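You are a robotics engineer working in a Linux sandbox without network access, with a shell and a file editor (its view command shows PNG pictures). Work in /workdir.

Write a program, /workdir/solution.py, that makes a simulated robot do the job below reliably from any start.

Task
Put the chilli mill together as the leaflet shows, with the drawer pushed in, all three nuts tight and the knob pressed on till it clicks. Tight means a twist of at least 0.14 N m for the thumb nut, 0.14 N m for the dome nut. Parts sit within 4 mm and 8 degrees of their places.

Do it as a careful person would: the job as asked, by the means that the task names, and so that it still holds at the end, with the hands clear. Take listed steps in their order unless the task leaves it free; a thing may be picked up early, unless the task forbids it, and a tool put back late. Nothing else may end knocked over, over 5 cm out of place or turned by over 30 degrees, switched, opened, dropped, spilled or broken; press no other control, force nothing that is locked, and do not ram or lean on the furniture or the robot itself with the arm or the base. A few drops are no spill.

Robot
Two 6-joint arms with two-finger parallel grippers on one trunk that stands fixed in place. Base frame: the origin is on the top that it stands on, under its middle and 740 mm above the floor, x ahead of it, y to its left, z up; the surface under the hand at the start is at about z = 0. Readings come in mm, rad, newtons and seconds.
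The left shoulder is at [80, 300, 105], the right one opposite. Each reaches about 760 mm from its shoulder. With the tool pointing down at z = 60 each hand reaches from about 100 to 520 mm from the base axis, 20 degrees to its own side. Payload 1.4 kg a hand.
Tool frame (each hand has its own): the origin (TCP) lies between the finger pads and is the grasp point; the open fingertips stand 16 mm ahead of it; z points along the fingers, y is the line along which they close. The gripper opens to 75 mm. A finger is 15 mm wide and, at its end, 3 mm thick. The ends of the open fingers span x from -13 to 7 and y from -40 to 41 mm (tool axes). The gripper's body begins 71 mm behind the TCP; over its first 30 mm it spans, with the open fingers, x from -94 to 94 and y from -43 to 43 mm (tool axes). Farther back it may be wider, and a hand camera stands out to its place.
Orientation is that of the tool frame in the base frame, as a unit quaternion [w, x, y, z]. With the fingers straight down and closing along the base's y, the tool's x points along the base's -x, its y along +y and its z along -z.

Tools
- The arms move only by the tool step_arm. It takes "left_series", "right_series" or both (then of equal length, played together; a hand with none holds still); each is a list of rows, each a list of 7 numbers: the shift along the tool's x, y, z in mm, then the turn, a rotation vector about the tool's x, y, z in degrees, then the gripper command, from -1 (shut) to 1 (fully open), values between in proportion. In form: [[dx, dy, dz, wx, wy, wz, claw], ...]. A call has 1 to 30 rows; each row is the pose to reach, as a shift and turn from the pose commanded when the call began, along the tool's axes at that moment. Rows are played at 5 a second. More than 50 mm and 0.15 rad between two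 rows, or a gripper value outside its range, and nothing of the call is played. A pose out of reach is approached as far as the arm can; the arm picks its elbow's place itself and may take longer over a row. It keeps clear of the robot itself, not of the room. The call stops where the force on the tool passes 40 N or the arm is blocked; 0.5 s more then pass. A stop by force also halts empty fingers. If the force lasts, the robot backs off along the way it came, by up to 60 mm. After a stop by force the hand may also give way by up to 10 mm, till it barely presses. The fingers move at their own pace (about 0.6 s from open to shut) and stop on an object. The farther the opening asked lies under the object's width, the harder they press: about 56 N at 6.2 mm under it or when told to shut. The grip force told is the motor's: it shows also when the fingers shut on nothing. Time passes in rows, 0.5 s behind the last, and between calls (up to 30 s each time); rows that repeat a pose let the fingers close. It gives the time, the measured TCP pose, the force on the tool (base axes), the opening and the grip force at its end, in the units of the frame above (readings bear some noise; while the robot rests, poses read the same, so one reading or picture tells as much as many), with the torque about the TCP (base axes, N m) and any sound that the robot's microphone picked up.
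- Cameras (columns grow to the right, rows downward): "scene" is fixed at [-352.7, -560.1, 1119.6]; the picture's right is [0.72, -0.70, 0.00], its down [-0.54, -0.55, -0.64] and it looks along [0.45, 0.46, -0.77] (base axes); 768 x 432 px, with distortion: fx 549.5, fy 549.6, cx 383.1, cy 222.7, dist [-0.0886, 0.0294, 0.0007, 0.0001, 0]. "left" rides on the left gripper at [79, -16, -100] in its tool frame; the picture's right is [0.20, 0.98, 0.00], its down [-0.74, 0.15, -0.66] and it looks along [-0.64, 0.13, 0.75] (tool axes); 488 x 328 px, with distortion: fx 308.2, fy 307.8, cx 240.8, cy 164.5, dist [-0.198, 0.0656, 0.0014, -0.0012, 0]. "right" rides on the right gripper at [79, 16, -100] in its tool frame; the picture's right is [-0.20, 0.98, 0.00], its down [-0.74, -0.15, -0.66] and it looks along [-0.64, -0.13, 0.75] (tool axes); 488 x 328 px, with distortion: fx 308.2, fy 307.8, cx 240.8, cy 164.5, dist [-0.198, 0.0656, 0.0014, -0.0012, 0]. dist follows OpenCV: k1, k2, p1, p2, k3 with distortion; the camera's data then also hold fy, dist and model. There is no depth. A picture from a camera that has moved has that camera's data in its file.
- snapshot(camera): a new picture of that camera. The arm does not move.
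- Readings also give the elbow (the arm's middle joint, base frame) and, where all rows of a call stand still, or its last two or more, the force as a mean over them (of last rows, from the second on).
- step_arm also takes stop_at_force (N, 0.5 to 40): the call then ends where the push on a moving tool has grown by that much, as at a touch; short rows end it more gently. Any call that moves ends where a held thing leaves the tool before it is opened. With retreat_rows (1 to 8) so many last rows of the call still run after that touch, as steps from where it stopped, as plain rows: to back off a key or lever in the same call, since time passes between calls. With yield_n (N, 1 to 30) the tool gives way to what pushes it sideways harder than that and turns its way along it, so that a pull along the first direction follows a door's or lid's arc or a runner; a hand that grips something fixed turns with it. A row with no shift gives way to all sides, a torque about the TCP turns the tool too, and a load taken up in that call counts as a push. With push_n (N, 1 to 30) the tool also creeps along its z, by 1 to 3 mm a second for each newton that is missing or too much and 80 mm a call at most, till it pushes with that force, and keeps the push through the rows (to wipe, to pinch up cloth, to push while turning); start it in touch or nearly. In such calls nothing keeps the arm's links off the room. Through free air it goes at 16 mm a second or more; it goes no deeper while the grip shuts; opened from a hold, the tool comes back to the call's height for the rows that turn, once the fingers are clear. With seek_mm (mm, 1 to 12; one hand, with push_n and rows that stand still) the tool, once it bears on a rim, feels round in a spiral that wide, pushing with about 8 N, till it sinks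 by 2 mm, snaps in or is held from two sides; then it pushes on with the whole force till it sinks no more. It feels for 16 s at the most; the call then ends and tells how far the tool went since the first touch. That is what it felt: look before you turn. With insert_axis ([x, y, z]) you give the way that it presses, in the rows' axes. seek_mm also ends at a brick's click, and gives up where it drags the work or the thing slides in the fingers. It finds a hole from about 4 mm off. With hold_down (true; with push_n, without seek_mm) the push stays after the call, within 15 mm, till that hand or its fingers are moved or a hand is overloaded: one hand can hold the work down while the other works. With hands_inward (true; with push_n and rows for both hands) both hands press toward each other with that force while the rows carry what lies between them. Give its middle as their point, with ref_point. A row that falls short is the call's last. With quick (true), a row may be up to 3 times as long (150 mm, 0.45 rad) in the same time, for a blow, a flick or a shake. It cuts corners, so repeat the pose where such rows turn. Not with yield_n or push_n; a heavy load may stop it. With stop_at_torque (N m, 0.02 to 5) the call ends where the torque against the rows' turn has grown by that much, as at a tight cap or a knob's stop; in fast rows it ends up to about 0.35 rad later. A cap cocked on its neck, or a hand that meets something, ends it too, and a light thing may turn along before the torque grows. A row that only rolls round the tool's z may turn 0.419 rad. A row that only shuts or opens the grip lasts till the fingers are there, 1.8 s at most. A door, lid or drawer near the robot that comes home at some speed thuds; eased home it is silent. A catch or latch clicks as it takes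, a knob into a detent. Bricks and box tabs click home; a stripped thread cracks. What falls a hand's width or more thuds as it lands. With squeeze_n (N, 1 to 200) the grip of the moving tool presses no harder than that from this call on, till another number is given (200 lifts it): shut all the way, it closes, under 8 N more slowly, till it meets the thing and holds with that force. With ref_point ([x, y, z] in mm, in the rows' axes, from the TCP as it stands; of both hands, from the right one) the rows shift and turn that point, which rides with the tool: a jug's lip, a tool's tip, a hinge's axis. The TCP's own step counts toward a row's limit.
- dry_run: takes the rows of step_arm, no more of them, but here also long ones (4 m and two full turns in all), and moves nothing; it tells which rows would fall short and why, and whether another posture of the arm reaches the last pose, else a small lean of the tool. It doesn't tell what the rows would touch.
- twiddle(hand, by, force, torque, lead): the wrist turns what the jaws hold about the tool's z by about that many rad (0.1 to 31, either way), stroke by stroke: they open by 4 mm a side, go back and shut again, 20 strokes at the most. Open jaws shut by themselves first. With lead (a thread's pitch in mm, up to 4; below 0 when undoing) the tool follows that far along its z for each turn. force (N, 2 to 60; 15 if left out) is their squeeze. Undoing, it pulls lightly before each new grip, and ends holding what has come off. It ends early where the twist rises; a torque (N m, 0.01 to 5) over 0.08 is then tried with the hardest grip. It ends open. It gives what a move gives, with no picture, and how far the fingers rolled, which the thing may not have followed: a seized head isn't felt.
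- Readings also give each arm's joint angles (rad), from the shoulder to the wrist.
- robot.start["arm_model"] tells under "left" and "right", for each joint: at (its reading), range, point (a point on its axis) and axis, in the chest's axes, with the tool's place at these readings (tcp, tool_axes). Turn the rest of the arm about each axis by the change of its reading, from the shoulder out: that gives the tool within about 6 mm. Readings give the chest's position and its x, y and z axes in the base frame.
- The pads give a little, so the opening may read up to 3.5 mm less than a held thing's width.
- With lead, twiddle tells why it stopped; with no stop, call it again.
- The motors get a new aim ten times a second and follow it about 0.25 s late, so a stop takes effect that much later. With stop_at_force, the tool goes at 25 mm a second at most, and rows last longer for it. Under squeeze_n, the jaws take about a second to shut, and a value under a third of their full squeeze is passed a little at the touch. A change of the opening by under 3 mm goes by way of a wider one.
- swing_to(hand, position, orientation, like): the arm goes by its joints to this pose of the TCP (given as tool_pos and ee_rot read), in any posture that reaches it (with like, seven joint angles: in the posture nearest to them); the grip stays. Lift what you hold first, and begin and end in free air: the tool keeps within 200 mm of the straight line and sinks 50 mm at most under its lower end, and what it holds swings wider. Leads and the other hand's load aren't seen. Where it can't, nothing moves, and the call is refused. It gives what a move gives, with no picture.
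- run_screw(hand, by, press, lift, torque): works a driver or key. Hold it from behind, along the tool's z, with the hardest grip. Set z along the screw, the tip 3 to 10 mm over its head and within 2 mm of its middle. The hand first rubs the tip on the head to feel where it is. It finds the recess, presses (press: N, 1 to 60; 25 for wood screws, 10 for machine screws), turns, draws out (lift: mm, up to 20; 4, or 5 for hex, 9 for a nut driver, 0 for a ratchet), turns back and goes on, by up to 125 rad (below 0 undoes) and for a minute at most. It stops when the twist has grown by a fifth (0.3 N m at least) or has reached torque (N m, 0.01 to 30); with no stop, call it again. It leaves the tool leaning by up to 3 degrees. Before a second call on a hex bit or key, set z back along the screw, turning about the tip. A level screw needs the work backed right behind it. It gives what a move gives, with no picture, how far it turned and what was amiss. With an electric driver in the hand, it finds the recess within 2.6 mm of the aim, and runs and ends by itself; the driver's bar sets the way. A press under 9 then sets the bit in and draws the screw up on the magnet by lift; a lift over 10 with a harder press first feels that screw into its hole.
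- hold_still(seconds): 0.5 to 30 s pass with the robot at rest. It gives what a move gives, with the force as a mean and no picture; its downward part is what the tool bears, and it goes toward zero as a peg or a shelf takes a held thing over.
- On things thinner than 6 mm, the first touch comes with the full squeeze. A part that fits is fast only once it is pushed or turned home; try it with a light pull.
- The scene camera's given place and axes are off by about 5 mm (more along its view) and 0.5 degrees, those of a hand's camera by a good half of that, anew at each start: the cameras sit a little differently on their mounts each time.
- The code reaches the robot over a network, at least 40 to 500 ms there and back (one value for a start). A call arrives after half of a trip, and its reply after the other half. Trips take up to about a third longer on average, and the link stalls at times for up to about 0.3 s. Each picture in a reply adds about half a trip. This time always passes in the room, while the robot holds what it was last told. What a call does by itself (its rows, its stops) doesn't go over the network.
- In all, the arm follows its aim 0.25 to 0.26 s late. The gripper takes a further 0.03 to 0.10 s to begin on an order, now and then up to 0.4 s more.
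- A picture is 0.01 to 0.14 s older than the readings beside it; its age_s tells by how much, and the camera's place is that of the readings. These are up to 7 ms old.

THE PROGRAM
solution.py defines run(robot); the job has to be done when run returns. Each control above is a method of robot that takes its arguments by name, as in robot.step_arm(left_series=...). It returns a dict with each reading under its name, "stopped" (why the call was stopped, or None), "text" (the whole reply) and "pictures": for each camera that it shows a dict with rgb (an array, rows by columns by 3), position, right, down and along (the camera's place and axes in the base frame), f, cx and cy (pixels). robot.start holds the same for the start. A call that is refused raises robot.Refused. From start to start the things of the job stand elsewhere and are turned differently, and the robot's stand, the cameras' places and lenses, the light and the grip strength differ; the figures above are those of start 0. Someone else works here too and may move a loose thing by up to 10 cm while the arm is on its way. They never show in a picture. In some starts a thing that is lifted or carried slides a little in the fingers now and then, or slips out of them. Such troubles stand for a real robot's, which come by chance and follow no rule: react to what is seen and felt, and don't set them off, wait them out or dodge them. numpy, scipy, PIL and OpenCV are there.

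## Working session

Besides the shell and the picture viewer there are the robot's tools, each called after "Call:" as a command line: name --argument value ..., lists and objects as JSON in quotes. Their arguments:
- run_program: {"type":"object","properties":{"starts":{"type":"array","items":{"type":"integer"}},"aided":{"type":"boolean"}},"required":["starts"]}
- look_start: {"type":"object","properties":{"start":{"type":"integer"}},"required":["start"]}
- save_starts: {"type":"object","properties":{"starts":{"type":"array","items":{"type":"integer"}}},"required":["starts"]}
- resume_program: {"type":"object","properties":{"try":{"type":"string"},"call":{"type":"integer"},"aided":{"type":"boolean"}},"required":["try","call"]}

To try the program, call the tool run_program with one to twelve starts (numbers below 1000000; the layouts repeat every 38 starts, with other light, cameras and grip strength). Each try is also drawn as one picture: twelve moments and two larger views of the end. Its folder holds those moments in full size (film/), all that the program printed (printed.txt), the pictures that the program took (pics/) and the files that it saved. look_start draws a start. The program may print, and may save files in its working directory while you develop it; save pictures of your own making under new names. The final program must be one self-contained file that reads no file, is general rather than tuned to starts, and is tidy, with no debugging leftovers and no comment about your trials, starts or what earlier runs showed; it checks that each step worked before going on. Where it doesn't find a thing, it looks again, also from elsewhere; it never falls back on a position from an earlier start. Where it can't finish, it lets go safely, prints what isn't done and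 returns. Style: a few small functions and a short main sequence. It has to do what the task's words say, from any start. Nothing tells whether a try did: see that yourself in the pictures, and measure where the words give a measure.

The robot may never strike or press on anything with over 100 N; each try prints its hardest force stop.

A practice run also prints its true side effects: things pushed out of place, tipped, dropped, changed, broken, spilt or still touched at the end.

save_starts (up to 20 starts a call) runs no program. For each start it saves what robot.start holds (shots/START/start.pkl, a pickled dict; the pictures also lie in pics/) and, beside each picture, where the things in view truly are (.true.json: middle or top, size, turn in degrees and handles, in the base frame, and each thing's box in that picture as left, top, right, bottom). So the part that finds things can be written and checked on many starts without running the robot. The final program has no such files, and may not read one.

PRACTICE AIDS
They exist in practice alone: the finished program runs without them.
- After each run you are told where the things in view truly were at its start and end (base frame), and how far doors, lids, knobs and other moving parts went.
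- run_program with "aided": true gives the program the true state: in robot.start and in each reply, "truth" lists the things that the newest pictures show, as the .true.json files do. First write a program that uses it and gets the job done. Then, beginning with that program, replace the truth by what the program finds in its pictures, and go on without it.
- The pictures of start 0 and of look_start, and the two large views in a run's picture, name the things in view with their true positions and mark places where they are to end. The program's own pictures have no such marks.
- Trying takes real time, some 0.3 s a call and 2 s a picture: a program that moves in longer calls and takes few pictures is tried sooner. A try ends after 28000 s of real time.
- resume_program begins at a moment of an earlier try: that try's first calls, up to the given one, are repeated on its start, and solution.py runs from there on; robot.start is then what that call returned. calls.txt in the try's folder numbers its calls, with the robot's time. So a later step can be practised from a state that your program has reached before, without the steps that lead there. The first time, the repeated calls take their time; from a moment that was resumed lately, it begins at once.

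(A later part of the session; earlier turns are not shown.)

```bash
cd /workdir/dev/src; cat 30_vision.py 40_arm.py
```

```text
# ---------------------------------------------------------------- seeing

class View:
    """A picture and the pose of its camera."""

    def __init__(self, picture):
        self.rgb = np.asarray(picture['rgb'], np.float32)
        self.smooth = cv2.GaussianBlur(self.rgb, (0, 0), 0.6)
        self.size = np.array(self.rgb.shape[1::-1])
        self.focus = np.array([picture['f'], picture.get('fy', picture['f'])])
        self.centre = np.array([picture['cx'], picture['cy']])
        self.distortion = np.array(picture.get('dist', np.zeros(5)), float)
        axes = np.c_[picture['right'], picture['down'], picture['along']]
        self.pose = frame(Rotation.from_matrix(axes).as_matrix(), picture['position'])
        self.cover, self.near = [], []      # the camera's own hand, and the rest of the robot

    def project(self, points):
        """Pixels of points in the camera's frame."""
        x, y = (points[..., k] / np.maximum(points[..., 2], 1) for k in (0, 1))
        r = np.minimum(x * x + y * y, 2)
        k1, k2, p1, p2, k3 = self.distortion
        gain = 1 + r * (k1 + r * (k2 + r * k3))
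        return self.centre + self.focus * np.stack([x * gain + 2 * p1 * x * y + p2 * (r + 2 * x * x),
                                                    y * gain + 2 * p2 * x * y + p1 * (r + 2 * y * y)], -1)

    def pixels(self, points):
        return self.project(apply(inv(self.pose), points))

    def inside(self, pixels, margin=3):
        return ((pixels > margin) & (pixels < self.size - 1 - margin)).all(-1)

    def sample(self, image, pixels):
        return cv2.remap(image, np.float32(pixels), None, cv2.INTER_CUBIC, borderMode=cv2.BORDER_REPLICATE)

    @cached_property
    def grain(self):
        """The direction of the edges as (cos, sin) of twice their normal's angle; zero where there is none."""
        image = 2 * np.sqrt(self.smooth + 15)
        gx, gy = cv2.Sobel(image, -1, 1, 0, scale=1 / 8), cv2.Sobel(image, -1, 0, 1, scale=1 / 8)
        xx, yy, xy = (gx * gx).sum(2), (gy * gy).sum(2), (gx * gy).sum(2)
        power = xx + yy
        floor = cv2.GaussianBlur(power, (0, 0), 2) * 0.3 + 0.25 + 4 * np.median(power)
        return np.dstack([xx - yy, 2 * xy]) / (power + floor)[..., None]

    def support(self, pixels, normals):
        """How well the picture has edges across these normals, from -1 to 1."""
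        grain = self.sample(self.grain, pixels)
        return grain[..., 0] * (normals[:, 0] ** 2 - normals[:, 1] ** 2) + grain[..., 1] * 2 * normals.prod(1)

    def nearest_edges(self, pixels, normals, sigma):
        """Offset along each normal of the likeliest edge, and its strength from 0 to 1."""
        offset = np.arange(-np.ceil(2.5 * sigma) - 1.5, np.ceil(2.5 * sigma) + 1.6, 0.5)
        line = pixels[:, None] + offset[:, None] * normals[:, None]
        sideways = normals[:, None, ::-1] * (1, -1)
        colour = sum(self.sample(self.smooth, line + k * sideways) for k in (-1, 0, 1)) / 3
        grey = colour[:, 1:-1].mean(2).clip(0) + 5
        slope = norm(colour[:, 2:] - colour[:, :-2], axis=2) * grey ** 0.6      # undoes the camera's gamma
        before, peak, after = slope[:, :-2], slope[:, 1:-1], slope[:, 2:]
        place = offset[2:-2] + np.clip((before - after) / np.minimum(before - 2 * peak + after, -1e-6), -1, 1) / 4
        strength = peak / (grey[:, 1:-1] + 5) ** 1.1 * (peak >= before) * (peak > after)
        best = np.arange(len(pixels)), np.argmax(np.minimum(strength, 3) * np.exp(-0.3 * (place / sigma) ** 2), 1)
        return place[best], np.minimum(strength[best] / 1.5, 1) ** 2

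    def unhidden(self, points, things):
        """Which points are in the picture and not behind any of the things."""
        eye = self.pose[:3, 3]
        local = apply(inv(self.pose), points)
        seen = self.inside(self.project(local)) & (local[:, 2] > 20)
        rays = unit(points - eye)
        for thing in things:
            towards = thing.middle - eye
            near = seen & (norm(np.cross(rays, towards), axis=1) < thing.shape.radius)
            if near.any():
                seen[near] = ~hidden(points[near] - eye, apply(thing.pose, thing.shape.faces) - eye)
        return seen

    def edges(self, things, others=()):
        """The edge pieces of things that show, as an array of (middle, extent)."""
        found = []
        for thing in things:
            index = thing.shape.outline((inv(thing.pose) @ self.pose)[:3, 3])
            points = apply(thing.pose, thing.shape.points[index])
            seen = self.unhidden(points, [t for t in (*things, *others, *self.cover, *self.near) if t is not thing])
            found.append(np.stack([points, thing.shape.pieces[index] @ thing.pose[:3, :3].T], 1)[seen])
        return np.concatenate(found)


@dataclass
class Fit:
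    """How far edges had to move about their pivot to meet the picture."""
    twist: np.ndarray
    spread: np.ndarray
    support: float = 0      # mean over the edges
    length: float = 0       # of the edges, in pixels


def fit_edges(view, edges, pivot, prior, guesses=2, start=None):
    """Move edges by a twist about pivot, with covariance prior, till they lie on those of the picture."""
    if len(edges) < 8:
        return Fit(np.zeros(6), prior)
    camera = inv(view.pose) @ pivot
    ends = apply(inv(pivot), np.stack([edges[:, 0], edges[:, 0] + 0.1 * edges[:, 1]]))

    def place(x):
        pixels, ahead = view.project(apply(camera @ twist(x), ends))
        nudged = view.project(apply(camera @ twist(x + 0.01 * np.eye(6)), ends[0]))
        lengths = 10 * norm(ahead - pixels, axis=1)
        return pixels, unit(ahead - pixels)[:, ::-1] * (1, -1), lengths, (nudged - pixels).transpose(1, 2, 0) / 0.01

    def refine(x, sigma):
        for sigma in (*np.geomspace(sigma, 0.8, 3 + int(sigma)), 0.6, 0.6):
            pixels, normals, lengths, slopes = place(x)
            offset, strength = view.nearest_edges(pixels, normals, sigma)
            across = np.einsum('nk,nkj->nj', normals, slopes)
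            weight = strength * np.minimum(lengths, 8) / 8 / (sigma ** 2 + offset ** 2) * view.inside(pixels)
            information = across.T * weight @ across + inv(prior)
            x = x + np.linalg.solve(information, across.T @ (weight * offset) - np.linalg.solve(prior, x))
        pixels, normals, lengths, _ = place(x)
        support = view.support(pixels[None], normals)[0] @ lengths / lengths.sum()
        return Fit(x, inv(information), support, lengths.sum())

    if start is not None:
        return refine(start, 1.5)
    pixels, normals, lengths, slopes = place(np.zeros(6))
    mean = np.average(slopes, 0, lengths)
    roam = mean @ prior @ mean.T + 0.25 * np.eye(2)
    gain = prior @ mean.T @ inv(roam)
    rest = np.einsum('nki,ij,nkj->n', slopes, prior - gain @ mean @ prior, slopes)
    sigma = np.clip(np.sqrt(np.average(rest, 0, lengths)), 1.2, 6)
    fits = [refine(gain @ s, sigma) for s in best_shifts(view, pixels, normals, lengths, roam, sigma, guesses)]
    return max(fits, key=lambda f: f.support - 0.004 * f.twist @ np.linalg.solve(prior, f.twist))


def best_shifts(view, pixels, normals, lengths, roam, blur, count):
    """The shifts in the picture, of covariance roam, that bring the most edge pieces onto edges."""
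    reach = int(min(3 * np.sqrt(roam.diagonal().max()) + 1, 90))
    low = np.floor(pixels.min(0)).astype(int)
    column, row = (np.round(pixels).astype(int) - low).T
    pattern = np.zeros((row.max() + 1, column.max() + 1, 2), np.float32)
    np.add.at(pattern, (row, column),
              np.c_[normals[:, 0] ** 2 - normals[:, 1] ** 2, 2 * normals.prod(1)] * lengths[:, None] / lengths.sum())
    padded = cv2.copyMakeBorder(view.grain, *[reach] * 4, cv2.BORDER_CONSTANT)
    window = padded[low[1]:low[1] + len(pattern) + 2 * reach, low[0]:low[0] + pattern.shape[1] + 2 * reach]
    score = cv2.GaussianBlur(cv2.matchTemplate(window, pattern, cv2.TM_CCORR), (0, 0), blur / 2)
    shifts = np.dstack(np.meshgrid(*[np.arange(-reach, reach + 1)] * 2))
    score = np.float32(score * np.exp(-0.03 * np.einsum('abi,ij,abj->ab', shifts, inv(roam), shifts)))
    peaks = score >= cv2.dilate(score, np.ones((5, 5)))
    return shifts[peaks][np.argsort(-score[peaks])[:count]]


def fit_thing(view, thing, prior, others=(), pivot=None, guesses=2):
    """The pose near thing.pose that fits the picture best, and that fit."""
    pivot = move(*thing.middle) if pivot is None else pivot
    others = [t for t in others if t is not thing]
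    fit = fit_edges(view, view.edges([thing], others), pivot, prior, guesses)
    change = pivot @ twist(fit.twist) @ inv(pivot)
    edges = view.edges([Thing(thing.shape, change @ thing.pose)], others)
    edges = np.stack([apply(inv(change), edges[:, 0]), edges[:, 1] @ change[:3, :3]], 1)
    fit = fit_edges(view, edges, pivot, prior, start=fit.twist)
    return pivot @ twist(fit.twist) @ inv(pivot) @ thing.pose, fit


# ---------------------------------------------------------------- arms

PAD = 9                     # the middle of the finger pads lies this far ahead of the TCP
OPEN = 75
AXES = (2, 1, 1, 1, 0, 2)   # of the joints: swivel, shoulder, elbow, wrist pitch, wrist yaw, roll
STIFFNESS = np.array([80, 80, 80, 10, 10, 10])     # of the joints, N m per rad
SHAKE = np.outer([1.8, -1.8, 1.6, -1.6, 1.45, -1.45, 1.3, -1.3, 1.15, -1.1, 0, 0], (1, 1, -1, 1, 1, 1))


def spin(axis, angle):
    """Poses turned about one coordinate axis by angles in radians."""
    pose = np.zeros(np.shape(angle) + (4, 4)) + np.eye(4)
    a, b = (axis + 1) % 3, (axis + 2) % 3
    pose[..., a, a] = pose[..., b, b] = np.cos(angle)
    pose[..., b, a], pose[..., a, b] = np.sin(angle), -np.sin(angle)
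    return pose


def hand_balls(side, opening):
    """The hand as rows of (x, y, z, radius, room wanted) in the tool's frame."""
    balls = []
    for z, count in ((13.2, 4), (8, 4), (2, 4), (-5, 5), (-13, 5), (-24, 5), (-38, 5), (-54, 4)):
        radius = np.interp(z, (-62, -13, 13.6), (14, 3.6, 1.5))
        back = np.interp(z, (-62, -13, 13.6), (-74, -33, -7))
        balls += [(x, y * (opening / 2 + radius), z, radius, np.interp(z, (-30, 13), (12, 4)))
                  for x in np.linspace(back + radius, 7 - radius, count) for y in (1, -1)]
    balls += [(x, y, -86, 20, 14) for x in (-78, -44, -8) for y in (-30, 0, 30)]
    balls += [(-44, 0, z, 38, 15) for z in (-115, -160)]
    y = -16 if side == 'left' else 16
    return np.array(balls + [(79, y, -100, 16, 14), (55, y, -108, 9, 12), (30, y, -116, 9, 12), (5, y, -124, 9, 12)])


def hand_cover(tool, opening):
    """The parts of the hand that show in its camera."""
    return [Thing(shape, tool @ move(y=side * opening / 2)) for side, shape in FINGERS.items()] + [Thing(PALM, tool)]


class Arm:
    """One arm: its kinematics, the errors of its readings as learnt from pictures, and its moves."""

    def __init__(self, robot, side):
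        self.robot, self.side = robot, side
        model, chest = robot.start['arm_model'][side], np.array(robot.start['chest position'])
        joints = [0, 1, 3, 4, 5, 6]
        points, axes = np.array(model['point'])[joints] + chest, np.array(model['axis'])[joints]
        tool = frame(Rotation.from_matrix(np.transpose(model['tool_axes'])).as_matrix(), model['tcp'] + chest)
        wrist = points[4] + axes[4] * ((points[5] - points[4]) @ axes[4])
        self.base = points[0] * (1, 1, 0)
        self.shoulder = norm((points[1] - self.base)[:2]), points[1, 2]
        self.lengths = norm(np.diff([*points[1:4], wrist], axis=0), axis=1)
        self.offset = (tool[:3, 3] - wrist) @ tool[:3, :3]
        self.links = [move(*self.base), move(self.shoulder[0], 0, self.shoulder[1]), move(self.lengths[0]),
                      move(self.lengths[1]), move(self.lengths[2], pitch=90), move()]
        self.read = self.inverse(tool)
        ranges = np.array(model['range'])[joints]
        middle = (self.read + ranges.mean(1) - np.array(model['at'])[joints]) * (0, 1, 1, 1, 0, 0)
        self.limits = middle - np.ptp(ranges, axis=1) / 2, middle + np.ptp(ranges, axis=1) / 2

        self.stated_mount = inv(tool) @ View(robot.start['pictures'][side]).pose
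        self.mount, self.mount_spread = self.stated_mount, spread(2, 2, 3.5, 0.2, 0.2, 0.2)
        # Errors: joint offsets, sag of the pitch joints, place of the base, and a rest that varies with posture.
        self.error = np.zeros(18)
        self.error_spread = spread(*[0.02] * 6, *[0.015] * 3, 6, 6, 3, *[0.004] * 6)
        self.sighted_at = self.read
        self.drag = np.array([7, 22, 21, 23, 20, 15]) / 1000    # by how much friction keeps a joint behind its aim
        self.aim, self.trim = None, np.zeros(6)
        self.claw, self.opening = 1.0, robot.start[side + '_width']
        self.load, self.grip = None, None                       # the thing held, and its pose in the tool's frame

    def chain(self, joints):
        """The frames of the six joints and of the tool."""
        frames, pose = [], np.eye(4)
        for k, link in enumerate(self.links):
            pose = pose @ link @ spin(AXES[k], joints[..., k])
            frames.append(pose)
        return frames + [pose @ move(*self.offset)]

    def forward(self, joints):
        return self.chain(joints)[-1]

    def inverse(self, tool):
        """Joint angles for tool poses; the elbow is straight for a pose out of reach."""
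        x, y, z = np.moveaxis(apply(tool, -self.offset[None])[..., 0, :] - self.base, -1, 0)
        swivel = np.arctan2(y, x)
        local = spin(2, -swivel) @ tool
        pitch = np.arctan2(-local[..., 2, 2], local[..., 0, 2])
        yaw = np.arcsin(np.clip(-local[..., 1, 2], -1, 1))
        roll = np.arctan2(local[..., 1, 0], local[..., 1, 1])
        upper, fore, hand = self.lengths
        out, down = np.hypot(x, y) - self.shoulder[0] - hand * np.cos(pitch), self.shoulder[1] - z - hand * np.sin(pitch)
        elbow = np.arccos(np.clip((out ** 2 + down ** 2 - upper ** 2 - fore ** 2) / (2 * upper * fore), -1, 1))
        shoulder = np.arctan2(down, out) - np.arctan2(fore * np.sin(elbow), upper + fore * np.cos(elbow))
        return np.stack([swivel, shoulder, elbow, pitch - shoulder - elbow, yaw, roll], -1)

    def bias(self, read, error):
        """True joint angles less their readings."""
        reach = self.lengths * np.cos(np.cumsum(read[..., 1:4], -1)) * (1, 1, 2)
        bias = error[..., :6] + error[..., 12:] + 0 * read
        bias[..., 1:4] += error[..., 6:9] * np.cumsum(reach[..., ::-1], -1)[..., ::-1] / 300
        return bias

    def tool_at(self, read, error=None):
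        """Where the tool truly is at these readings."""
        error = self.error if error is None else error
        tool = self.forward(read + self.bias(read, error))
        tool[..., :3, 3] += error[..., 9:12]
        return tool

    def joints_for(self, tool):
        """The readings at which the tool is truly at these poses."""
        true = self.inverse(move(*-self.error[9:12]) @ tool)
        return true - self.bias(true - self.bias(true, self.error), self.error)

    def nearest(self, tool, point=(0, 0, 0)):
        """Joints for tool poses, leaning the tool about a point of it as far as the joint limits ask."""
        place = (tool @ move(*point))[..., :3, 3]
        for _ in range(6):
            joints = np.clip(self.joints_for(tool), self.limits[0] + 0.05, self.limits[1] - 0.05)
            axes = self.tool_at(joints)[..., :3, :3]
            tool = frame(axes, place - axes @ point)
        return joints

    def slack(self, joints):
        return np.minimum(joints - self.limits[0], self.limits[1] - joints)

    @property
    def tool(self):
        return self.tool_at(self.read)

    def balls(self, joints, opening):
        """Middles, radii and room wanted of balls that cover the hand and the arm."""
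        frames = self.chain(joints + self.bias(joints, self.error))
        hand = hand_balls(self.side, opening)
        middles = [apply(frames[6], hand[:, :3])]
        middles += [apply(frames[k], np.outer(np.linspace(0.4, 1, 4), (self.lengths[k - 1], 0, 0))) for k in (1, 2)]
        return (np.concatenate(middles, -2) + self.error[9:12],
                np.r_[hand[:, 3], [45] * 8], np.r_[hand[:, 4], [20] * 8])

    def body(self):
        """The arm as things that the other one keeps clear of."""
        frames = self.chain(self.read)
        return [Thing(LINK, frames[1]), Thing(LINK, frames[2]), Thing(HAND, frames[6])]

    def call(self, control, **arguments):
        """Use one of the robot's controls and take in its readings."""
        reply = getattr(self.robot, control)(**arguments)
        axes = Rotation.from_quat(np.roll(reply[self.side + '_ee_rot'], -1)).as_matrix()
        self.read = self.inverse(frame(axes, reply[self.side + '_tool_pos']))
        self.opening = reply[self.side + '_width']
        if self.load:
            self.load.pose = self.tool @ self.grip
        if reply['stopped'] or 'push_n' in arguments or control == 'twiddle':
            self.aim = None
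        return reply

    def command(self, aims, claws=None, **options):
        """Send joint aims as they are, in rows short enough for step_arm."""
        claws = np.broadcast_to(self.claw if claws is None else claws, len(aims))
        if self.aim is None:
            here = self.forward(self.read)
            self.call('swing_to', hand=self.side, position=here[:3, 3].tolist(),
                      orientation=np.roll(Rotation.from_matrix(here[:3, :3]).as_quat(), 1).tolist())
            self.aim = self.inverse(here)
        rows, last = [], self.aim
        for aim, claw in zip(np.clip(aims, self.limits[0] + 0.003, self.limits[1] - 0.003), claws):
            count = int(strides(self.forward(np.linspace(last, aim, 9))).sum() * (0.39 if 'quick' in options else 1.15)) + 1
            rows += [(joints, claw) for joints in np.linspace(last, aim, count + 1)[1:]]
            last = aim
        for first in range(0, len(rows), 30):
            joints, claws = map(np.array, zip(*rows[first:first + 30]))
            series = np.c_[untwist(inv(self.forward(self.aim)) @ self.forward(joints)), claws]
            self.aim, self.claw = joints[-1], claws[-1]
            reply = self.call('step_arm', **{self.side + '_series': series.tolist()}, **options)
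            if reply['stopped']:
                break
        return reply

    def ahead(self, path):
        """The aims that take the joints along a path in spite of friction, lag and sag."""
        way = np.diff(path, axis=0, prepend=self.read[None])
        lag = np.diff(path, axis=0, append=path[-1:]) * (0, 0, 0, 0.45, 0.45, 0.45)
        return path + self.drag * np.clip(way / 0.001, -1, 1) + lag + self.trim

    def follow(self, path, rest=2, **options):
        aims = self.ahead(np.atleast_2d(path))
        return self.command([*aims, *[aims[-1]] * rest], **options)

    def line(self, goal, speed=100):
        """Joints for rows along a straight line to a tool pose, at about that many mm a second."""
        start = self.tool
        change = untwist(inv(start) @ goal)
        count = int(max(norm(change[:3]), 3 * norm(change[3:])) * 5 / speed) + 1
        return self.nearest(start @ twist(np.outer(np.arange(1, count + 1) / count, change)))

    def settle(self, path, within=1.5, tries=2):
        """Follow a path through free air and shake the friction out at its end."""
        aims = list(self.ahead(path))
        for _ in range(tries):
            self.command(aims + list(path[-1] + self.trim + SHAKE * self.drag))
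            aims, miss = [], path[-1] - self.read
            self.trim = np.clip(self.trim + 0.4 * miss, -0.03, 0.03)
            if norm((self.forward(path[-1]) - self.forward(self.read))[:3, 3]) < within:
                break

    def strain(self, joints, point, force):
        """How far the aims must lie beyond these joints to exert a force at a point."""
        frames = self.chain(joints)
        torques = [np.cross(point - f[:3, 3], force) @ f[:3, axis] for f, axis in zip(frames, AXES)]
        return np.array(torques) / 1000 / STIFFNESS

    def set_opening(self, opening, **options):
        return self.command([self.read + self.trim] * 2, np.clip(2 * opening / OPEN - 1, -1, 1), **options)

    def snapshot(self):
        view = View(self.robot.snapshot(camera=self.side)['pictures'][self.side])
        self.read = self.inverse(view.pose @ inv(self.stated_mount))
        self.anchor(view)
        return view

    def anchor(self, view):
        """Place the camera, the fingers and the load where the arm is now believed to be."""
        tool = self.tool
        view.pose = tool @ self.mount
        view.cover = hand_cover(tool, self.opening)
        if self.load:
            self.load.pose = tool @ self.grip

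    def sight_fingers(self, view):
        """Learn from the fingers' edges how the camera sits on the hand."""
        edges = view.edges(view.cover[:2])
        edges = edges[apply(inv(self.tool), edges[:, 0])[:, 2] > -50]
        fit = fit_edges(view, edges, view.pose, self.mount_spread)
        if fit.support > 0.3:
            self.mount, self.mount_spread = self.mount @ inv(twist(fit.twist)), fit.spread + spread(*[0.1] * 3, *[0.02] * 3)
            self.anchor(view)
        return fit

    def sight(self, view, fixed, others):
        """Learn the arm's errors from where fixed things show."""
        keep = np.exp(-norm(self.read - self.sighted_at) / 0.5)
        fade = np.r_[np.ones(12), [keep] * 6]
        error = self.error * fade
        known = fade[:, None] * self.error_spread * fade
        known[12:, 12:] += spread(4, 4, 4, 4, 4, 8) * (1.25 - keep ** 2) / 1e6
        tool = self.tool_at(self.read, error)
        slopes = -untwist(inv(tool) @ self.tool_at(self.read, error + 1e-4 * np.eye(18))).T / 1e-4
        prior = slopes @ known @ slopes.T
        self.error, self.error_spread, self.sighted_at = error, known, self.read
        self.anchor(view)
        fit = fit_edges(view, view.edges(fixed, others), tool, prior)
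        if fit.support > 0.3 and fit.length > 250:
            gain = known @ slopes.T @ inv(prior)
            self.error = error + gain @ fit.twist
            self.error_spread = known - gain @ (prior - fit.spread) @ gain.T
            self.anchor(view)
        return fit


def strides(tools):
    """The steps between tool poses as shares of the longest row that step_arm takes."""
    steps = untwist(inv(tools[:-1]) @ tools[1:])
    return np.maximum(norm(steps[:, :3], axis=1) / 50, norm(steps[:, 3:], axis=1) / 8.5)
```

```bash
cd /workdir/dev/src; cat 50_plan.py 60_find.py
```

```text
# ---------------------------------------------------------------- planning

BLOCKED = 1000              # the cost of a pose that collides or is out of reach
AZIMUTHS = np.arange(0, 360, 10)
TILTS = np.arange(-67.5, 76, 7.5)


@cache
def grips(kind):
    """Tool poses in a part's frame by (azimuth, tilt, height), and what each costs by itself."""
    azimuth, tilt, height = np.meshgrid(AZIMUTHS, TILTS, kind.heights, indexing='ij')
    tools = move(z=height, yaw=azimuth) @ move(pitch=180 - tilt) @ move(z=-PAD)
    hand = hand_balls('left', kind.width + 6.5)
    gap = kind.shape.distance(apply(tools, hand[:, :3])) - hand[:, 3]
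    clear = (gap > np.where(hand[:, 2] > -70, 2.5, 8)).all(-1) & (azimuth % kind.grip_step == 0)
    return tools, np.where(clear, ((tilt - 8) / 45) ** 2 + 0.05 * (height - kind.heights[0]), BLOCKED)


def without(things, *unwanted):
    return [thing for thing in things if thing not in unwanted]


def shortfall(share):
    """The cost of having only this share of the room wanted."""
    return (np.maximum(1 - share, 0) ** 2).sum(-1) + BLOCKED * (share < 0).any(-1)


class Bench:
    """What is known of the things around the robot."""

    def __init__(self, robot):
        self.robot = robot
        self.arms = [Arm(robot, side) for side in ('left', 'right')]
        self.case = self.board = None
        self.loose, self.fitted, self.clutter = [], [], []

    def near_arms(self):
        return [arm for arm in self.arms if abs(arm.base[1] - self.case.pose[1, 3]) < 760]

    def things(self):
        return [self.case, *self.fitted, *self.loose]

    def fixtures(self):
        return [Thing(MAST_FOOT, move()), Thing(MAST, move(z=80, pitch=-20)),
                *(Thing(ARM_FOOT, move(*arm.base)) for arm in self.arms)]

    def others(self, arm):
        return [thing for other in self.arms if other is not arm for thing in other.body()]

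    def obstacles(self):
        return [*self.things(), *self.clutter, *self.fixtures(), Thing(LEAFLET_ROOM, self.board.pose @ move(178, pitch=18))]

    def crowding(self, points, radii, room, obstacles):
        """The cost of balls coming near the table, the board and the obstacles."""
        share = (np.minimum(points[..., 2], self.board.distance(points)) - radii) / np.maximum(room - 2.5, 1.5)
        radii, room = np.broadcast_to(radii, share.shape), np.broadcast_to(room, share.shape)
        for thing in obstacles:
            near = ((points - thing.middle) ** 2).sum(-1) < (thing.shape.radius + radii + room) ** 2
            if near.any():
                share[near] = np.minimum(share[near], (thing.distance(points[near]) - radii[near]) / room[near])
        return shortfall(share)

    def posture_cost(self, arm, joints, opening, obstacles):
        """What postures cost for being near joint limits or obstacles."""
        cost = 4 * shortfall((arm.slack(joints) - 0.03) / 0.15)
        free = cost < BLOCKED
        if free.any():
            cost[free] += self.crowding(*arm.balls(joints[free], opening), obstacles) / 2
        return cost

    def stance_costs(self, arm, kind, pose, rise, obstacles):
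        """For each grip, the cost of handling a part at this pose, in sight, and of lifting it by rise."""
        tools, cost = grips(kind)
        cost = np.where(cost < BLOCKED, 0., BLOCKED)
        wide, shut = min(kind.width + 20, OPEN), kind.width
        for lift, back, opening in ((0, 0, wide), (rise, 0, shut), (0, 35, wide), (rise / 2, 0, shut)):
            free = cost < BLOCKED
            joints = arm.joints_for(move(z=lift) @ pose @ tools[free] @ move(z=-back))
            cost[free] += self.posture_cost(arm, joints, opening, obstacles) / 2
        free = cost < BLOCKED / 4
        middle, eyes = apply(pose, kind.shape.middle), (pose @ tools[free] @ arm.mount)[:, None, :3, 3]
        sight = middle + np.linspace(0.2, 0.8, 7)[:, None] * (eyes - middle)
        cost[free] += np.minimum(self.crowding(sight, 4, 10, obstacles), 4)
        return np.where(free, cost, BLOCKED)

    def route(self, arm, goal):
        """Joint rows from here to the goal, raised as far as what lies between asks."""
        ends = arm.tool_at(np.array([arm.read, goal]))
        inward = unit((arm.base - ends[:, :3, 3]) * (1, 1, 0))
        obstacles = without(self.obstacles() + self.others(arm), arm.load)
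        best, least = None, np.inf
        for height, pull in [(0, 0)] + [(h, p) for h in (70, 120, 170, 220, 270, 330, 400) for p in (0, 70, -60)]:
            raised = ends.copy()
            raised[:, 2, 3] = np.maximum(raised[:, 2, 3], height)
            vias = [arm.read, *arm.nearest(raised)[:1], *arm.nearest(frame(raised[:, :3, :3], raised[:, :3, 3] + pull * inward)),
                    *arm.nearest(raised)[1:], goal] if height else [arm.read, goal]
            path = np.concatenate([np.linspace(a, b, int(2.4 * strides(arm.forward(np.linspace(a, b, 5))).sum()) + 2)[1:]
                                   for a, b in zip(vias, vias[1:]) if abs(a - b).max() > 0.01] or [[goal]])
            if 0.3 * len(path) >= least:
                continue
            points, radii, room = arm.balls(path, arm.opening)
            if arm.load:
                carried = arm.load.shape.points[::len(arm.load.shape.points) // 60]
                points = np.concatenate([points, apply(arm.tool_at(path) @ arm.grip, carried)], 1)
                radii, room = np.r_[radii, [0] * len(carried)], np.r_[room, [4] * len(carried)]
            costs = self.crowding(points, radii, room + 16, obstacles)
            costs[:min(np.argmin(costs >= BLOCKED), 4)] /= 20      # the way out of a tight place
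            cost = 0.3 * len(path) + costs.sum()
            if cost < least:
                best, least = path, cost
        if least >= BLOCKED:
            raise Trouble('there is no free way for the %s arm' % arm.side)
        return best[(len(best) - 1) % 2::2]


@dataclass
class Carry:
    """One way to bring a part to a goal."""
    cost: float
    arm: Arm
    tool: np.ndarray        # the grip, in the part's frame
    goal: np.ndarray


def best_carry(bench, kind, start, goal, rise, obstacles):
    """The cheapest way from pose to pose, an upright goal being free to turn by the part's symmetry."""
    tools, own = grips(kind)
    turns = range(0, len(AZIMUTHS), len(AZIMUTHS) // kind.symmetry) if lean(goal) < 10 else [0]
    carries = []
    for arm in bench.near_arms():
        here, there = (bench.stance_costs(arm, kind, *stance, obstacles) for stance in ((start, 30), (goal, rise)))
        total = np.array([here + own + np.roll(there, -turn, 0) for turn in turns])
        turn, *grip = np.unravel_index(total.argmin(), total.shape)
        carries.append(Carry(total.min(), arm, tools[tuple(grip)], goal @ move(yaw=AZIMUTHS[turns[turn]])))
    return min(carries, key=lambda carry: carry.cost)


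# ---------------------------------------------------------------- finding

def outlooks(arm):
    """Postures above all that stands on the table, with the hand as steep as the wrist allows."""
    tools = move(*arm.base) @ move(np.array([210, 290, 380]), 0, 175, pitch=180)
    joints = np.array([q + (swivel, 0, 0, 0, yaw, roll) for q in arm.nearest(tools)
                       for swivel in np.arange(-1.75, 1.8, 0.35) 
                       for yaw, roll in [(0, 0)] + [(s * y, s * r) for s in (1, -1) for y in (0, -0.45) for r in (0.7, 1.3, 1.85)]])
    return joints[(arm.slack(joints) > 0.04).all(1)]


def clearness(bench, arm, joints, spots):
    """How well, from 0 to 1, the hand's camera shows spots from each of these postures."""
    cameras = arm.tool_at(joints) @ arm.mount
    local = apply(inv(cameras), spots)
    x, y, z = np.moveaxis(local, -1, 0)
    eyes, distance = cameras[:, None, :3, 3], norm(local, axis=-1)
    clear = (abs(x) < 0.8 * z) & (abs(y) < 0.5 * z) & (distance < 560)
    cover = np.concatenate([apply(inv(arm.mount) @ t.pose, t.shape.faces) for t in hand_cover(np.eye(4), OPEN)])
    clear[clear] = ~hidden(local[clear], cover)
    for share in (0.06, 0.12, 0.2, 0.3):
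        clear[clear] = bench.case.distance((spots + share * (eyes - spots))[clear]) > 0
    steepness = (eyes - spots)[..., 2] / distance
    return clear * np.interp(distance, (380, 560), (1, 0)) * np.interp(steepness, (0.35, 0.6), (0, 1))


def sweep(bench, spots, want):
    """Pictures from one outlook after another, each chosen to show what is still most wanted."""
    options = []
    for arm in bench.near_arms():
        joints = outlooks(arm)
        cost = bench.posture_cost(arm, joints, OPEN, bench.obstacles())
        joints = joints[cost < 5]
        options.append((arm, joints, clearness(bench, arm, joints, spots)))
    want = want / want.sum()
    while True:
        gains = [shows @ want / (1 + 0.25 * abs(joints - arm.read).max(1)) for arm, joints, shows in options]
        which = np.argmax([gain.max() for gain in gains])
        (arm, joints, shows), best = options[which], gains[which].argmax()
        if gains[which][best] < 0.008:
            return
        shown, shows[best] = shows[best].copy(), 0
        make_room(bench, arm)
        try:
            arm.follow(bench.route(arm, joints[best]), rest=1)
        except Trouble:
            continue
        want = want * (1 - 0.9 * shown)
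        yield arm, look(bench, arm), want.sum()


def make_room(bench, arm):
    """Take the other arm out of this one's way."""
    for other in bench.near_arms():
        parked = other.nearest(move(*other.base, yaw=20 * np.sign(other.base[1])) @ move(170, 0, 250, pitch=160))
        if other is not arm and not other.load and abs(other.read - parked)[:4].max() > 0.2:
            other.follow(bench.route(other, parked), rest=0)


def table_spots(bench):
    x, y = np.meshgrid(np.arange(-270, 190, 25), np.arange(-450, 451, 25))
    spots = apply(bench.board.pose, np.c_[x.ravel(), y.ravel(), np.full(x.size, 15)])
    return spots[bench.case.distance(spots) > 10]
```

```bash
cd /workdir/dev/src; cat 70_skills.py; cat /workdir/solution.py
```

```text
# ---------------------------------------------------------------- handling

def look(bench, arm):
    """A picture from the hand, its camera placed by the mill and, away from that, by the board."""
    view = arm.snapshot()
    if not arm.load and arm.opening > 25:
        arm.sight_fingers(view)
    view.near = bench.fixtures() + bench.others(arm)
    fixed = [bench.case, *(part for part in bench.fitted if part.kind not in (CRANK, KNOB))]
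    if norm((arm.tool - bench.case.pose)[:2, 3]) > 130:
        fixed.append(bench.board)
    arm.sight(view, fixed, without(bench.things(), *fixed))
    return view


def travel(bench, arm, tool):
    make_room(bench, arm)
    arm.follow(bench.route(arm, arm.nearest(tool)))


def track(bench, view, part, sigma):
    """Correct a resting part's pose from a picture; tell whether it was seen."""
    guess, tilt = part.pose, 3
    level = min((0, BOARD_TOP), key=lambda z: abs(z - guess[2, 3]))
    if lean(guess) < 3 and abs(level - guess[2, 3]) < 5:
        guess, tilt = move(*guess[:2, 3], level, yaw=heading(guess)), 0.7
    pose, fit = fit_thing(view, Thing(part.shape, guess, part.kind), spread(sigma, sigma, 2, tilt, tilt, 1.5 * sigma),
                          without(bench.things(), part))
    if fit.support > 0.33:
        part.pose = pose
    return fit.support > 0.33


def regard_load(bench, arm):
    """Check that the load is still held, and correct the grip from a new picture."""
    load = arm.load
    if abs(arm.opening + 1 - load.kind.width) > 5:
        raise Trouble('the %s is not in the fingers' % load.kind.name)
    view = look(bench, arm)
    found = []
    for slide, handicap in ((1.5, 0), (10, 0.1)):
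        prior = spread(slide, 0.4, slide, 0.5, 1.5 * slide, 0.5)
        prior[3:, 3:] += 9 * np.outer(arm.grip[:3, 2], arm.grip[:3, 2])
        pose, fit = fit_thing(view, load, prior, bench.things(), arm.tool @ move(z=PAD), int(1 + slide / 2))
        found.append((fit.support - handicap, fit.length, pose))
        if fit.support > 0.45:
            break
    support, length, pose = max(found, key=lambda option: option[0])
    if support > 0.25 and length > 60:
        load.pose, arm.grip = pose, inv(arm.tool) @ pose


def plan(bench, part, goal, rise):
    return best_carry(bench, part.kind, part.pose, goal, rise, without(bench.obstacles(), part))


def take(bench, part, carry):
    arm = carry.arm
    for _ in range(3):
        arm.settle(arm.line(part.pose @ carry.tool), tries=1)
        track(bench, look(bench, arm), part, 2)
        off = untwist(inv(part.pose @ carry.tool) @ arm.tool)
        if norm(off[:3]) < 2.5:
            break
    arm.set_opening(0, squeeze_n=200)
    arm.load, arm.grip = part, inv(carry.tool @ twist(off * (1, 0, 1, 0, 1, 0)))
    arm.follow(arm.line(move(z=30) @ arm.tool))
    regard_load(bench, arm)


def align(bench, arm, pose, within, tries=3):
    """Bring the load to a pose in the air, by sight."""
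    for _ in range(tries):
        arm.settle(arm.line(pose @ inv(arm.grip), 70), tries=1)
        regard_load(bench, arm)
        if norm((arm.load.pose - pose)[:3, 3] * (1, 1, 0.4)) < within:
            return True
    return False


def steer(arm, poses, **options):
    """Take the load through poses, whatever it touches."""
    return arm.follow(arm.nearest(poses @ inv(arm.grip), arm.grip[:3, 3]), **options)


def let_go(bench, arm, gap=7):
    part, arm.load = arm.load, None
    arm.trim = np.zeros(6)
    arm.set_opening(part.kind.width + 2 * gap)
    arm.follow(arm.line(move(z=5) @ arm.tool @ move(z=-35)))


# ---------------------------------------------------------------- fitting

@dataclass
class Gate:
    """A height over its seat at which a part may catch, and how it is wobbled to get past."""
    height: float
    radius: float = 0
    tilt: float = 0
    turn: float = 0
    depth: float = 6        # how far it can go on below


def wobble(gate, above, vigour):
    """Poses over the seat that come down on a gate and circle there, low side first."""
    fall = np.arange(above, 2, -3)[1:]
    row = np.arange(-len(fall), 30)
    angle = row * np.pi / (5 if gate.tilt else 3)
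    swell = np.interp(row, (2, 6, 20, 28), (0, 0.6, 1, 0)) * vigour
    tilt = gate.tilt * np.interp(row, (2, 5, 18, 27), (0, 1, 1, 0))
    z = np.r_[fall, np.interp(range(30), (0, 4, 22, 29), (1, -3.5, -4, -gate.depth - 1))]
    return move(gate.radius * swell * np.cos(angle), gate.radius * swell * np.sin(angle), gate.height + z,
                -tilt * np.sin(angle), tilt * np.cos(angle), gate.turn * swell * np.sin(row * np.pi / 7))


def work_down(bench, arm, seat, gates, hover):
    """Lower the load onto its seat through one gate after the other."""
    def height():
        return (inv(seat) @ arm.load.pose)[2, 3]

    for gate in gates:
        if not gate.radius:
            align(bench, arm, seat @ move(z=gate.height + 6), 2)
            continue
        for attempt in range(6):
            if height() < gate.height - 3:
                break
            if attempt or gate is gates[0] or height() > gate.height + 12:
                align(bench, arm, seat @ move(z=gate.height + (hover if gate is gates[0] else 4)), 1)
            steer(arm, seat @ wobble(gate, height() - gate.height, 1 + 0.2 * attempt))
            regard_load(bench, arm)
        else:
            raise Trouble('the %s does not go down' % arm.load.kind.name)


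def slide_in(bench, arm, seat):
    """Set the drawer's rear end on the ledge, put one corner into the case and then the other."""
    rear = move(65)
    mouth = seat @ move(-25)
    for attempt in range(4):
        side = 1 if attempt % 2 else -1
        row = np.arange(30)
        x = np.interp(row, (0, 3, 9, 17, 22, 29), (-14, -12, -1, 3, 10, 28))
        y = np.interp(row, (9, 16, 20, 26), (-6, 4, 4, 0)) * side
        z = np.interp(row, (0, 4, 20, 29), (4, -2.5, -2, 0.5))
        yaw = np.interp(row, (15, 22), (-11, 0)) * side + np.interp(row, (19, 22, 29), (0, 2.5, 0)) * (-1) ** row
        poses = mouth @ move(x, y, z, yaw=yaw) @ move(pitch=np.interp(row, (16, 24), (3, 0))) @ inv(rear)
        align(bench, arm, poses[0], 1.5)
        steer(arm, poses)
        regard_load(bench, arm)
        if (inv(mouth) @ arm.load.pose @ rear)[0, 3] > 15:
            return
    raise Trouble('the drawer does not go in')


def push_home(bench, drawer, seat):
    """Push the drawer in by its pull with shut fingers."""
    start, end = (pose @ move(-66) for pose in (drawer.pose @ move(-3), seat @ move(8)))
    carry = best_carry(bench, PULL, start, end, 0, without(bench.obstacles(), drawer))
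    arm = carry.arm
    arm.set_opening(0)
    travel(bench, arm, move(z=30) @ start @ carry.tool)
    look(bench, arm)
    arm.settle(arm.line(start @ carry.tool))
    arm.follow(arm.line(end @ move(4) @ carry.tool, 25))
    arm.follow(arm.line(move(z=10) @ end @ move(-20) @ carry.tool))
    drawer.pose = seat
    track(bench, look(bench, arm), drawer, 3)
    return arm


def best_stroke(bench, arm, kind, pose, obstacles):
    """The cost and the tool poses, in the nut's frame, of the longest clockwise turn that the arm has room for."""
    tools, own = grips(kind)
    costs = bench.stance_costs(arm, kind, pose, 0, obstacles) + 1.5 * own
    worst, options = costs, []
    for steps in range(1, 19):
        worst = np.maximum(worst, np.roll(costs, steps, 0))
        index = np.unravel_index(worst.argmin(), worst.shape)
        options.append((worst.min() + 80 / steps, arm, move(yaw=-np.linspace(0, 10 * steps, steps // 2 + 2)) @ tools[index]))
    return min(options, key=lambda option: option[0])


def stroke(arm, turn, width, squeeze, extra=0):
    """Open, swing back, grip and turn along these joint rows."""
    back = turn[np.argmin(norm(turn - arm.read, axis=1))::-1]
    aims = arm.ahead(np.concatenate([[arm.read], back, [turn[0]] * 3, turn[1:]]))
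    claws = np.where(np.arange(len(aims)) < len(back) + 3, 2 * (width + 9) / OPEN - 1, -1)
    aims[len(back) + 4:] += extra
    return arm.command(aims, claws, squeeze_n=squeeze, quick=True)


def press(arm, force):
    """Press the load straight down with a force, then ease off."""
    here = arm.read
    strain = arm.strain(here, arm.load.pose[:3, 3], (0, 0, -force))
    reply = arm.command(here + arm.trim + np.outer([0.3, 0.6, 0.8, 1, 1], strain + arm.drag * np.clip(strain / 0.01, -1, 1)))
    arm.command([(arm.aim + arm.read) / 2, arm.read + arm.trim])
    return reply


import os; os.environ['OPENBLAS_NUM_THREADS']='1'
import sys; sys.path.insert(0,'/workdir/dev')
from exp import *
JOBS={8:'srhlpcOk',11:'srhlpcok',2:'srhlpcOk',18:'srhlpcok',5:'hn',24:'dhn',17:'dhn',0:'x'}
ST={'s':(SPINDLE,(0,0,66),[Gate(6.3,2.5,6)],12),'r':(RING,(0,0,72.3),[Gate(116),Gate(7.2,2.5,6,depth=7)],5),
'h':(HOPPER,(0,0,79.8),[Gate(109),Gate(18.5,4.5,depth=19)],5),'n':(NUT,(0,66,84.3),[Gate(13.7,3.5)],5),
'l':(LID,(0,0,132.4),[Gate(55.5,2,depth=18),Gate(33,3,depth=20),Gate(5.5,3,2,depth=5)],5),'p':(SPACER,(0,0,153.3),[Gate(34.6,2,depth=18),Gate(12.3,3,depth=13)],5),
'c':(CRANK,(0,0,164.3),[Gate(23.6,3,depth=10),Gate(11.1,2.5,2,12,11)],5),'o':(DOME,(0,0,176),[Gate(11.9,3.5)],5),'k':(KNOB,(0,-78.1,169.7),[Gate(20.5,3.5,depth=12)],5)}
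ST['O']=ST['o']
def run(robot):
    b=Bench(H.begin(robot)); from_truth(b,robot.start['truth'])
    try:
        if JOBS[H.START]=='x': return drymap(b)
        spots=table_spots(b)
        for k,(a,v,w) in enumerate(sweep(b,spots,np.ones(len(spots)))):
            if k==5: break
        for j in JOBS[H.START]:
            try: job(b,j)
            except Trouble as e:
                log('TROUBLE',j,e); break
    finally: H.end()
def drymap(b):
    import pickle; rng=np.random.default_rng(0); a=b.arms[1]; out=[]; H.log=lambda *x:None
    while len(out)<500:
        if len(out)<350: an=rng.uniform(-.5,1.6); r=rng.uniform(80,200); p=a.base+(r*np.cos(an),r*np.sin(an),0)
        else: p=np.array([rng.uniform(40,190),rng.uniform(-170,60),0])
        T=move(p[0],p[1],rng.uniform(12,60),yaw=rng.uniform(0,360))@move(pitch=180-rng.uniform(-40,50)); q=a.joints_for(T)
        if a.slack(q).min()<.06: continue
        via=a.nearest(move(250,-250,200)@move(pitch=170)); path=np.r_[np.linspace(a.read,via,3)[1:],np.linspace(via,q,7)[1:]]
        r=b.robot.dry_run(right_series=np.c_[untwist(inv(a.forward(a.read))@a.forward(path)),np.ones(len(path))*.2].tolist()); out.append((q,r['text']))
    pickle.dump(out,open('dry.pkl','wb'))
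def tru(*names):
    return ' '.join('%s%s y%d t%d'%(t['name'].split()[-1],np.array(t['centre']),t['yaw'],t['tilt']) for t in H.R.last['truth'] if any(n in t['name'] for n in names) and t['centre'][2]>50)
def job(b,j):
    C=b.case.pose
    if j=='d':
        seat=C@move(-30,0,21.5); part,c,a=get(b,DRAWER,seat@move(-64),20)
        travel(b,a,seat@move(-108,0,20)@inv(a.grip)); regard_load(b,a); slide_in(b,a,seat); H.truth('drawer'); let_go(b,a); track(b,look(b,a),part,3); H.truth('drawer')
        a=push_home(b,part,seat); H.truth('drawer'); H.truth('case'); b.loose.remove(part); b.fitted.append(part); log('DONE drawer',untwist(inv(C)@part.pose)); H.save('d',b); return
    kind,seat,gates,hover=ST[j]; seat=C@move(*seat)
    if j in 'kOo': cr=[p for p in b.fitted if p.kind is CRANK][0]; pin=C@move(z=164.3,yaw=heading(cr.pose))@move(0,-78.1)
    if j=='k': seat=pin@move(z=5.4)
    part,c,a=get(b,kind,seat,gates[0].height+hover+8)
    travel(b,a,c.goal@move(z=gates[0].height+hover+12)@inv(a.grip)); regard_load(b,a)
    work_down(b,a,c.goal,gates,hover); state(a,'down'); H.truth(kind.name.split()[-1]); H.truth('spindle')
    if j=='k':
        H.save('k0',b)
        for F in (5,10,15,20,25,30):
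            r=press(a,F); log('press',F,r['left_contact_force'],r['right_contact_force']); regard_load(b,a); log(tru('knob','crank','spindle'))
            if 'click' in r['text']: break
    done(b,a,part,j,c.goal)
    if j in 'noO': screw(b,part,c.goal,j,pin if j!='n' else None)
def screw(b,part,seat,j,pin):
    kind=part.kind; h=None; obs=without(b.obstacles(),part)
    if j=='O':
        cr=[p for p in b.fitted if p.kind is CRANK][0]; h=b.arms[1]; tools,own=grips(CRANK_PIN)
        cost=own+b.stance_costs(h,CRANK_PIN,pin,20,without(b.obstacles(),cr)+[Thing(HAND,seat@move(0,0,20,yaw=y)@move(pitch=150)) for y in (-20,-90)]); t=tools[np.unravel_index(cost.argmin(),cost.shape)]; log('hold',cost.min(),untwist(t))
        make_room(b,h); h.set_opening(30); travel(b,h,move(z=15)@pin@t@move(z=-30)); look(b,h); h.settle(h.line(pin@t)); look(b,h); h.set_opening(0,squeeze_n=200); state(h,'holding'); obs+=h.body()
    cost,a,tools=min((best_stroke(b,a,kind,seat,obs) for a in b.near_arms() if a is not h),key=lambda o:o[0]); log('stroke',a.side,cost,len(tools),'span',heading(tools[0]@inv(tools[-1])),'tilt',180-lean(tools[0]))
    z=(inv(seat)@part.pose)[2,3]; a.set_opening(kind.width+14)
    if not h: make_room(b,a)
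    a.follow(b.route(a,a.nearest(move(z=15)@seat@move(z=z)@tools[0]@move(z=-25)))); look(b,a); a.settle(a.line(seat@move(z=z)@tools[0])); H.save(j+'1',b)
    def see():
        part.pose=seat@move(z=z); b.fitted.remove(part); b.loose.append(part)
        p,f=mill.fit_thing(look(b,a),part,spread(1,1,1.5,.5,.5,1),b.things()); b.loose.remove(part); b.fitted.append(part); return (inv(seat)@p)[2,3] if f.support>.35 else z
    zs=[]
    for k in range(30 if j!='o' else 12):
        turn=a.nearest(seat@move(z=z-.3)@tools); F=(0,0,0,5,5,10,10,15,15,20,20,25)[k] if j=='o' else 0
        r=stroke(a,turn,kind.width,14 if j!='o' else 30,np.array([a.strain(q,seat[:3,3],(0,0,-F)) for q in turn[1:]])); T=np.array(r[a.side+'_wrist_torque']); Fo=np.array(r[a.side+'_contact_force'])
        if k%2==1 or z<2.5 or j=='o' or r['stopped']: z=see(); zs.append(z)
        log('STROKE',k,'F',F,'T',T,'F',Fo,'miss',((turn[-1]-a.read)*1000).round(0),'w',a.opening,'z %.1f'%z,tru('nut','spindle','crank') if 'truth' in H.R.last else '')
        if z<.9 and k>4: break
    if j=='o': a.set_opening(40); a.follow(a.line(move(z=30)@a.tool@move(z=-30))); return
    # torque curve
    H.save(j+'2',b); k=0
    for rep in range(7):
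        a.set_opening(kind.width+10); turn=a.nearest(seat@move(z=max(z-.3,0))@tools); a.follow(turn[np.argmin(norm(turn-a.read,axis=1))::-1]); look(b,a); a.settle(a.line(seat@move(z=max(z-.3,0))@tools[0]),tries=1); a.set_opening(0,squeeze_n=200)
        span=abs(heading(tools[0]@inv(tools[-1]))); ang=np.arange(2,min(span,100) ,3.); path=a.nearest(seat@move(z=max(z-.3,0),yaw=-ang)@tools[0])
        r=a.follow(path,stop_at_torque=.15); look(b,a); log('SLOW',rep,'stopped',r['stopped'],'T',np.array(r[a.side+'_wrist_torque']),'yaw',heading(a.tool@inv(seat@tools[0])),tru('nut','spindle','case'))
        if r['stopped']: break
    T0=a.tool
    for k in range(1,13):
        r=a.follow(a.nearest(seat@move(yaw=-2.5*k)@inv(seat)@T0),rest=2); T=np.array(r[a.side+'_wrist_torque']); Fo=np.array(r[a.side+'_contact_force']); look(b,a)
        log('CURVE',2.5*k,'turned %.1f'%-heading(a.tool@inv(T0)),'Tz %.2f'%(T+np.cross((a.tool-seat)[:3,3],Fo)/1000)[2],'F',Fo,'w',a.opening,tru('nut','spindle','case'))
        if j=='O' and k==8: break
    for x in (a,h):
        if x: x.set_opening(x.opening+14); x.follow(x.line(move(z=25)@x.tool@move(z=-30)))
    if h: make_room(b,h); track(b,look(b,h),cr,4)
```

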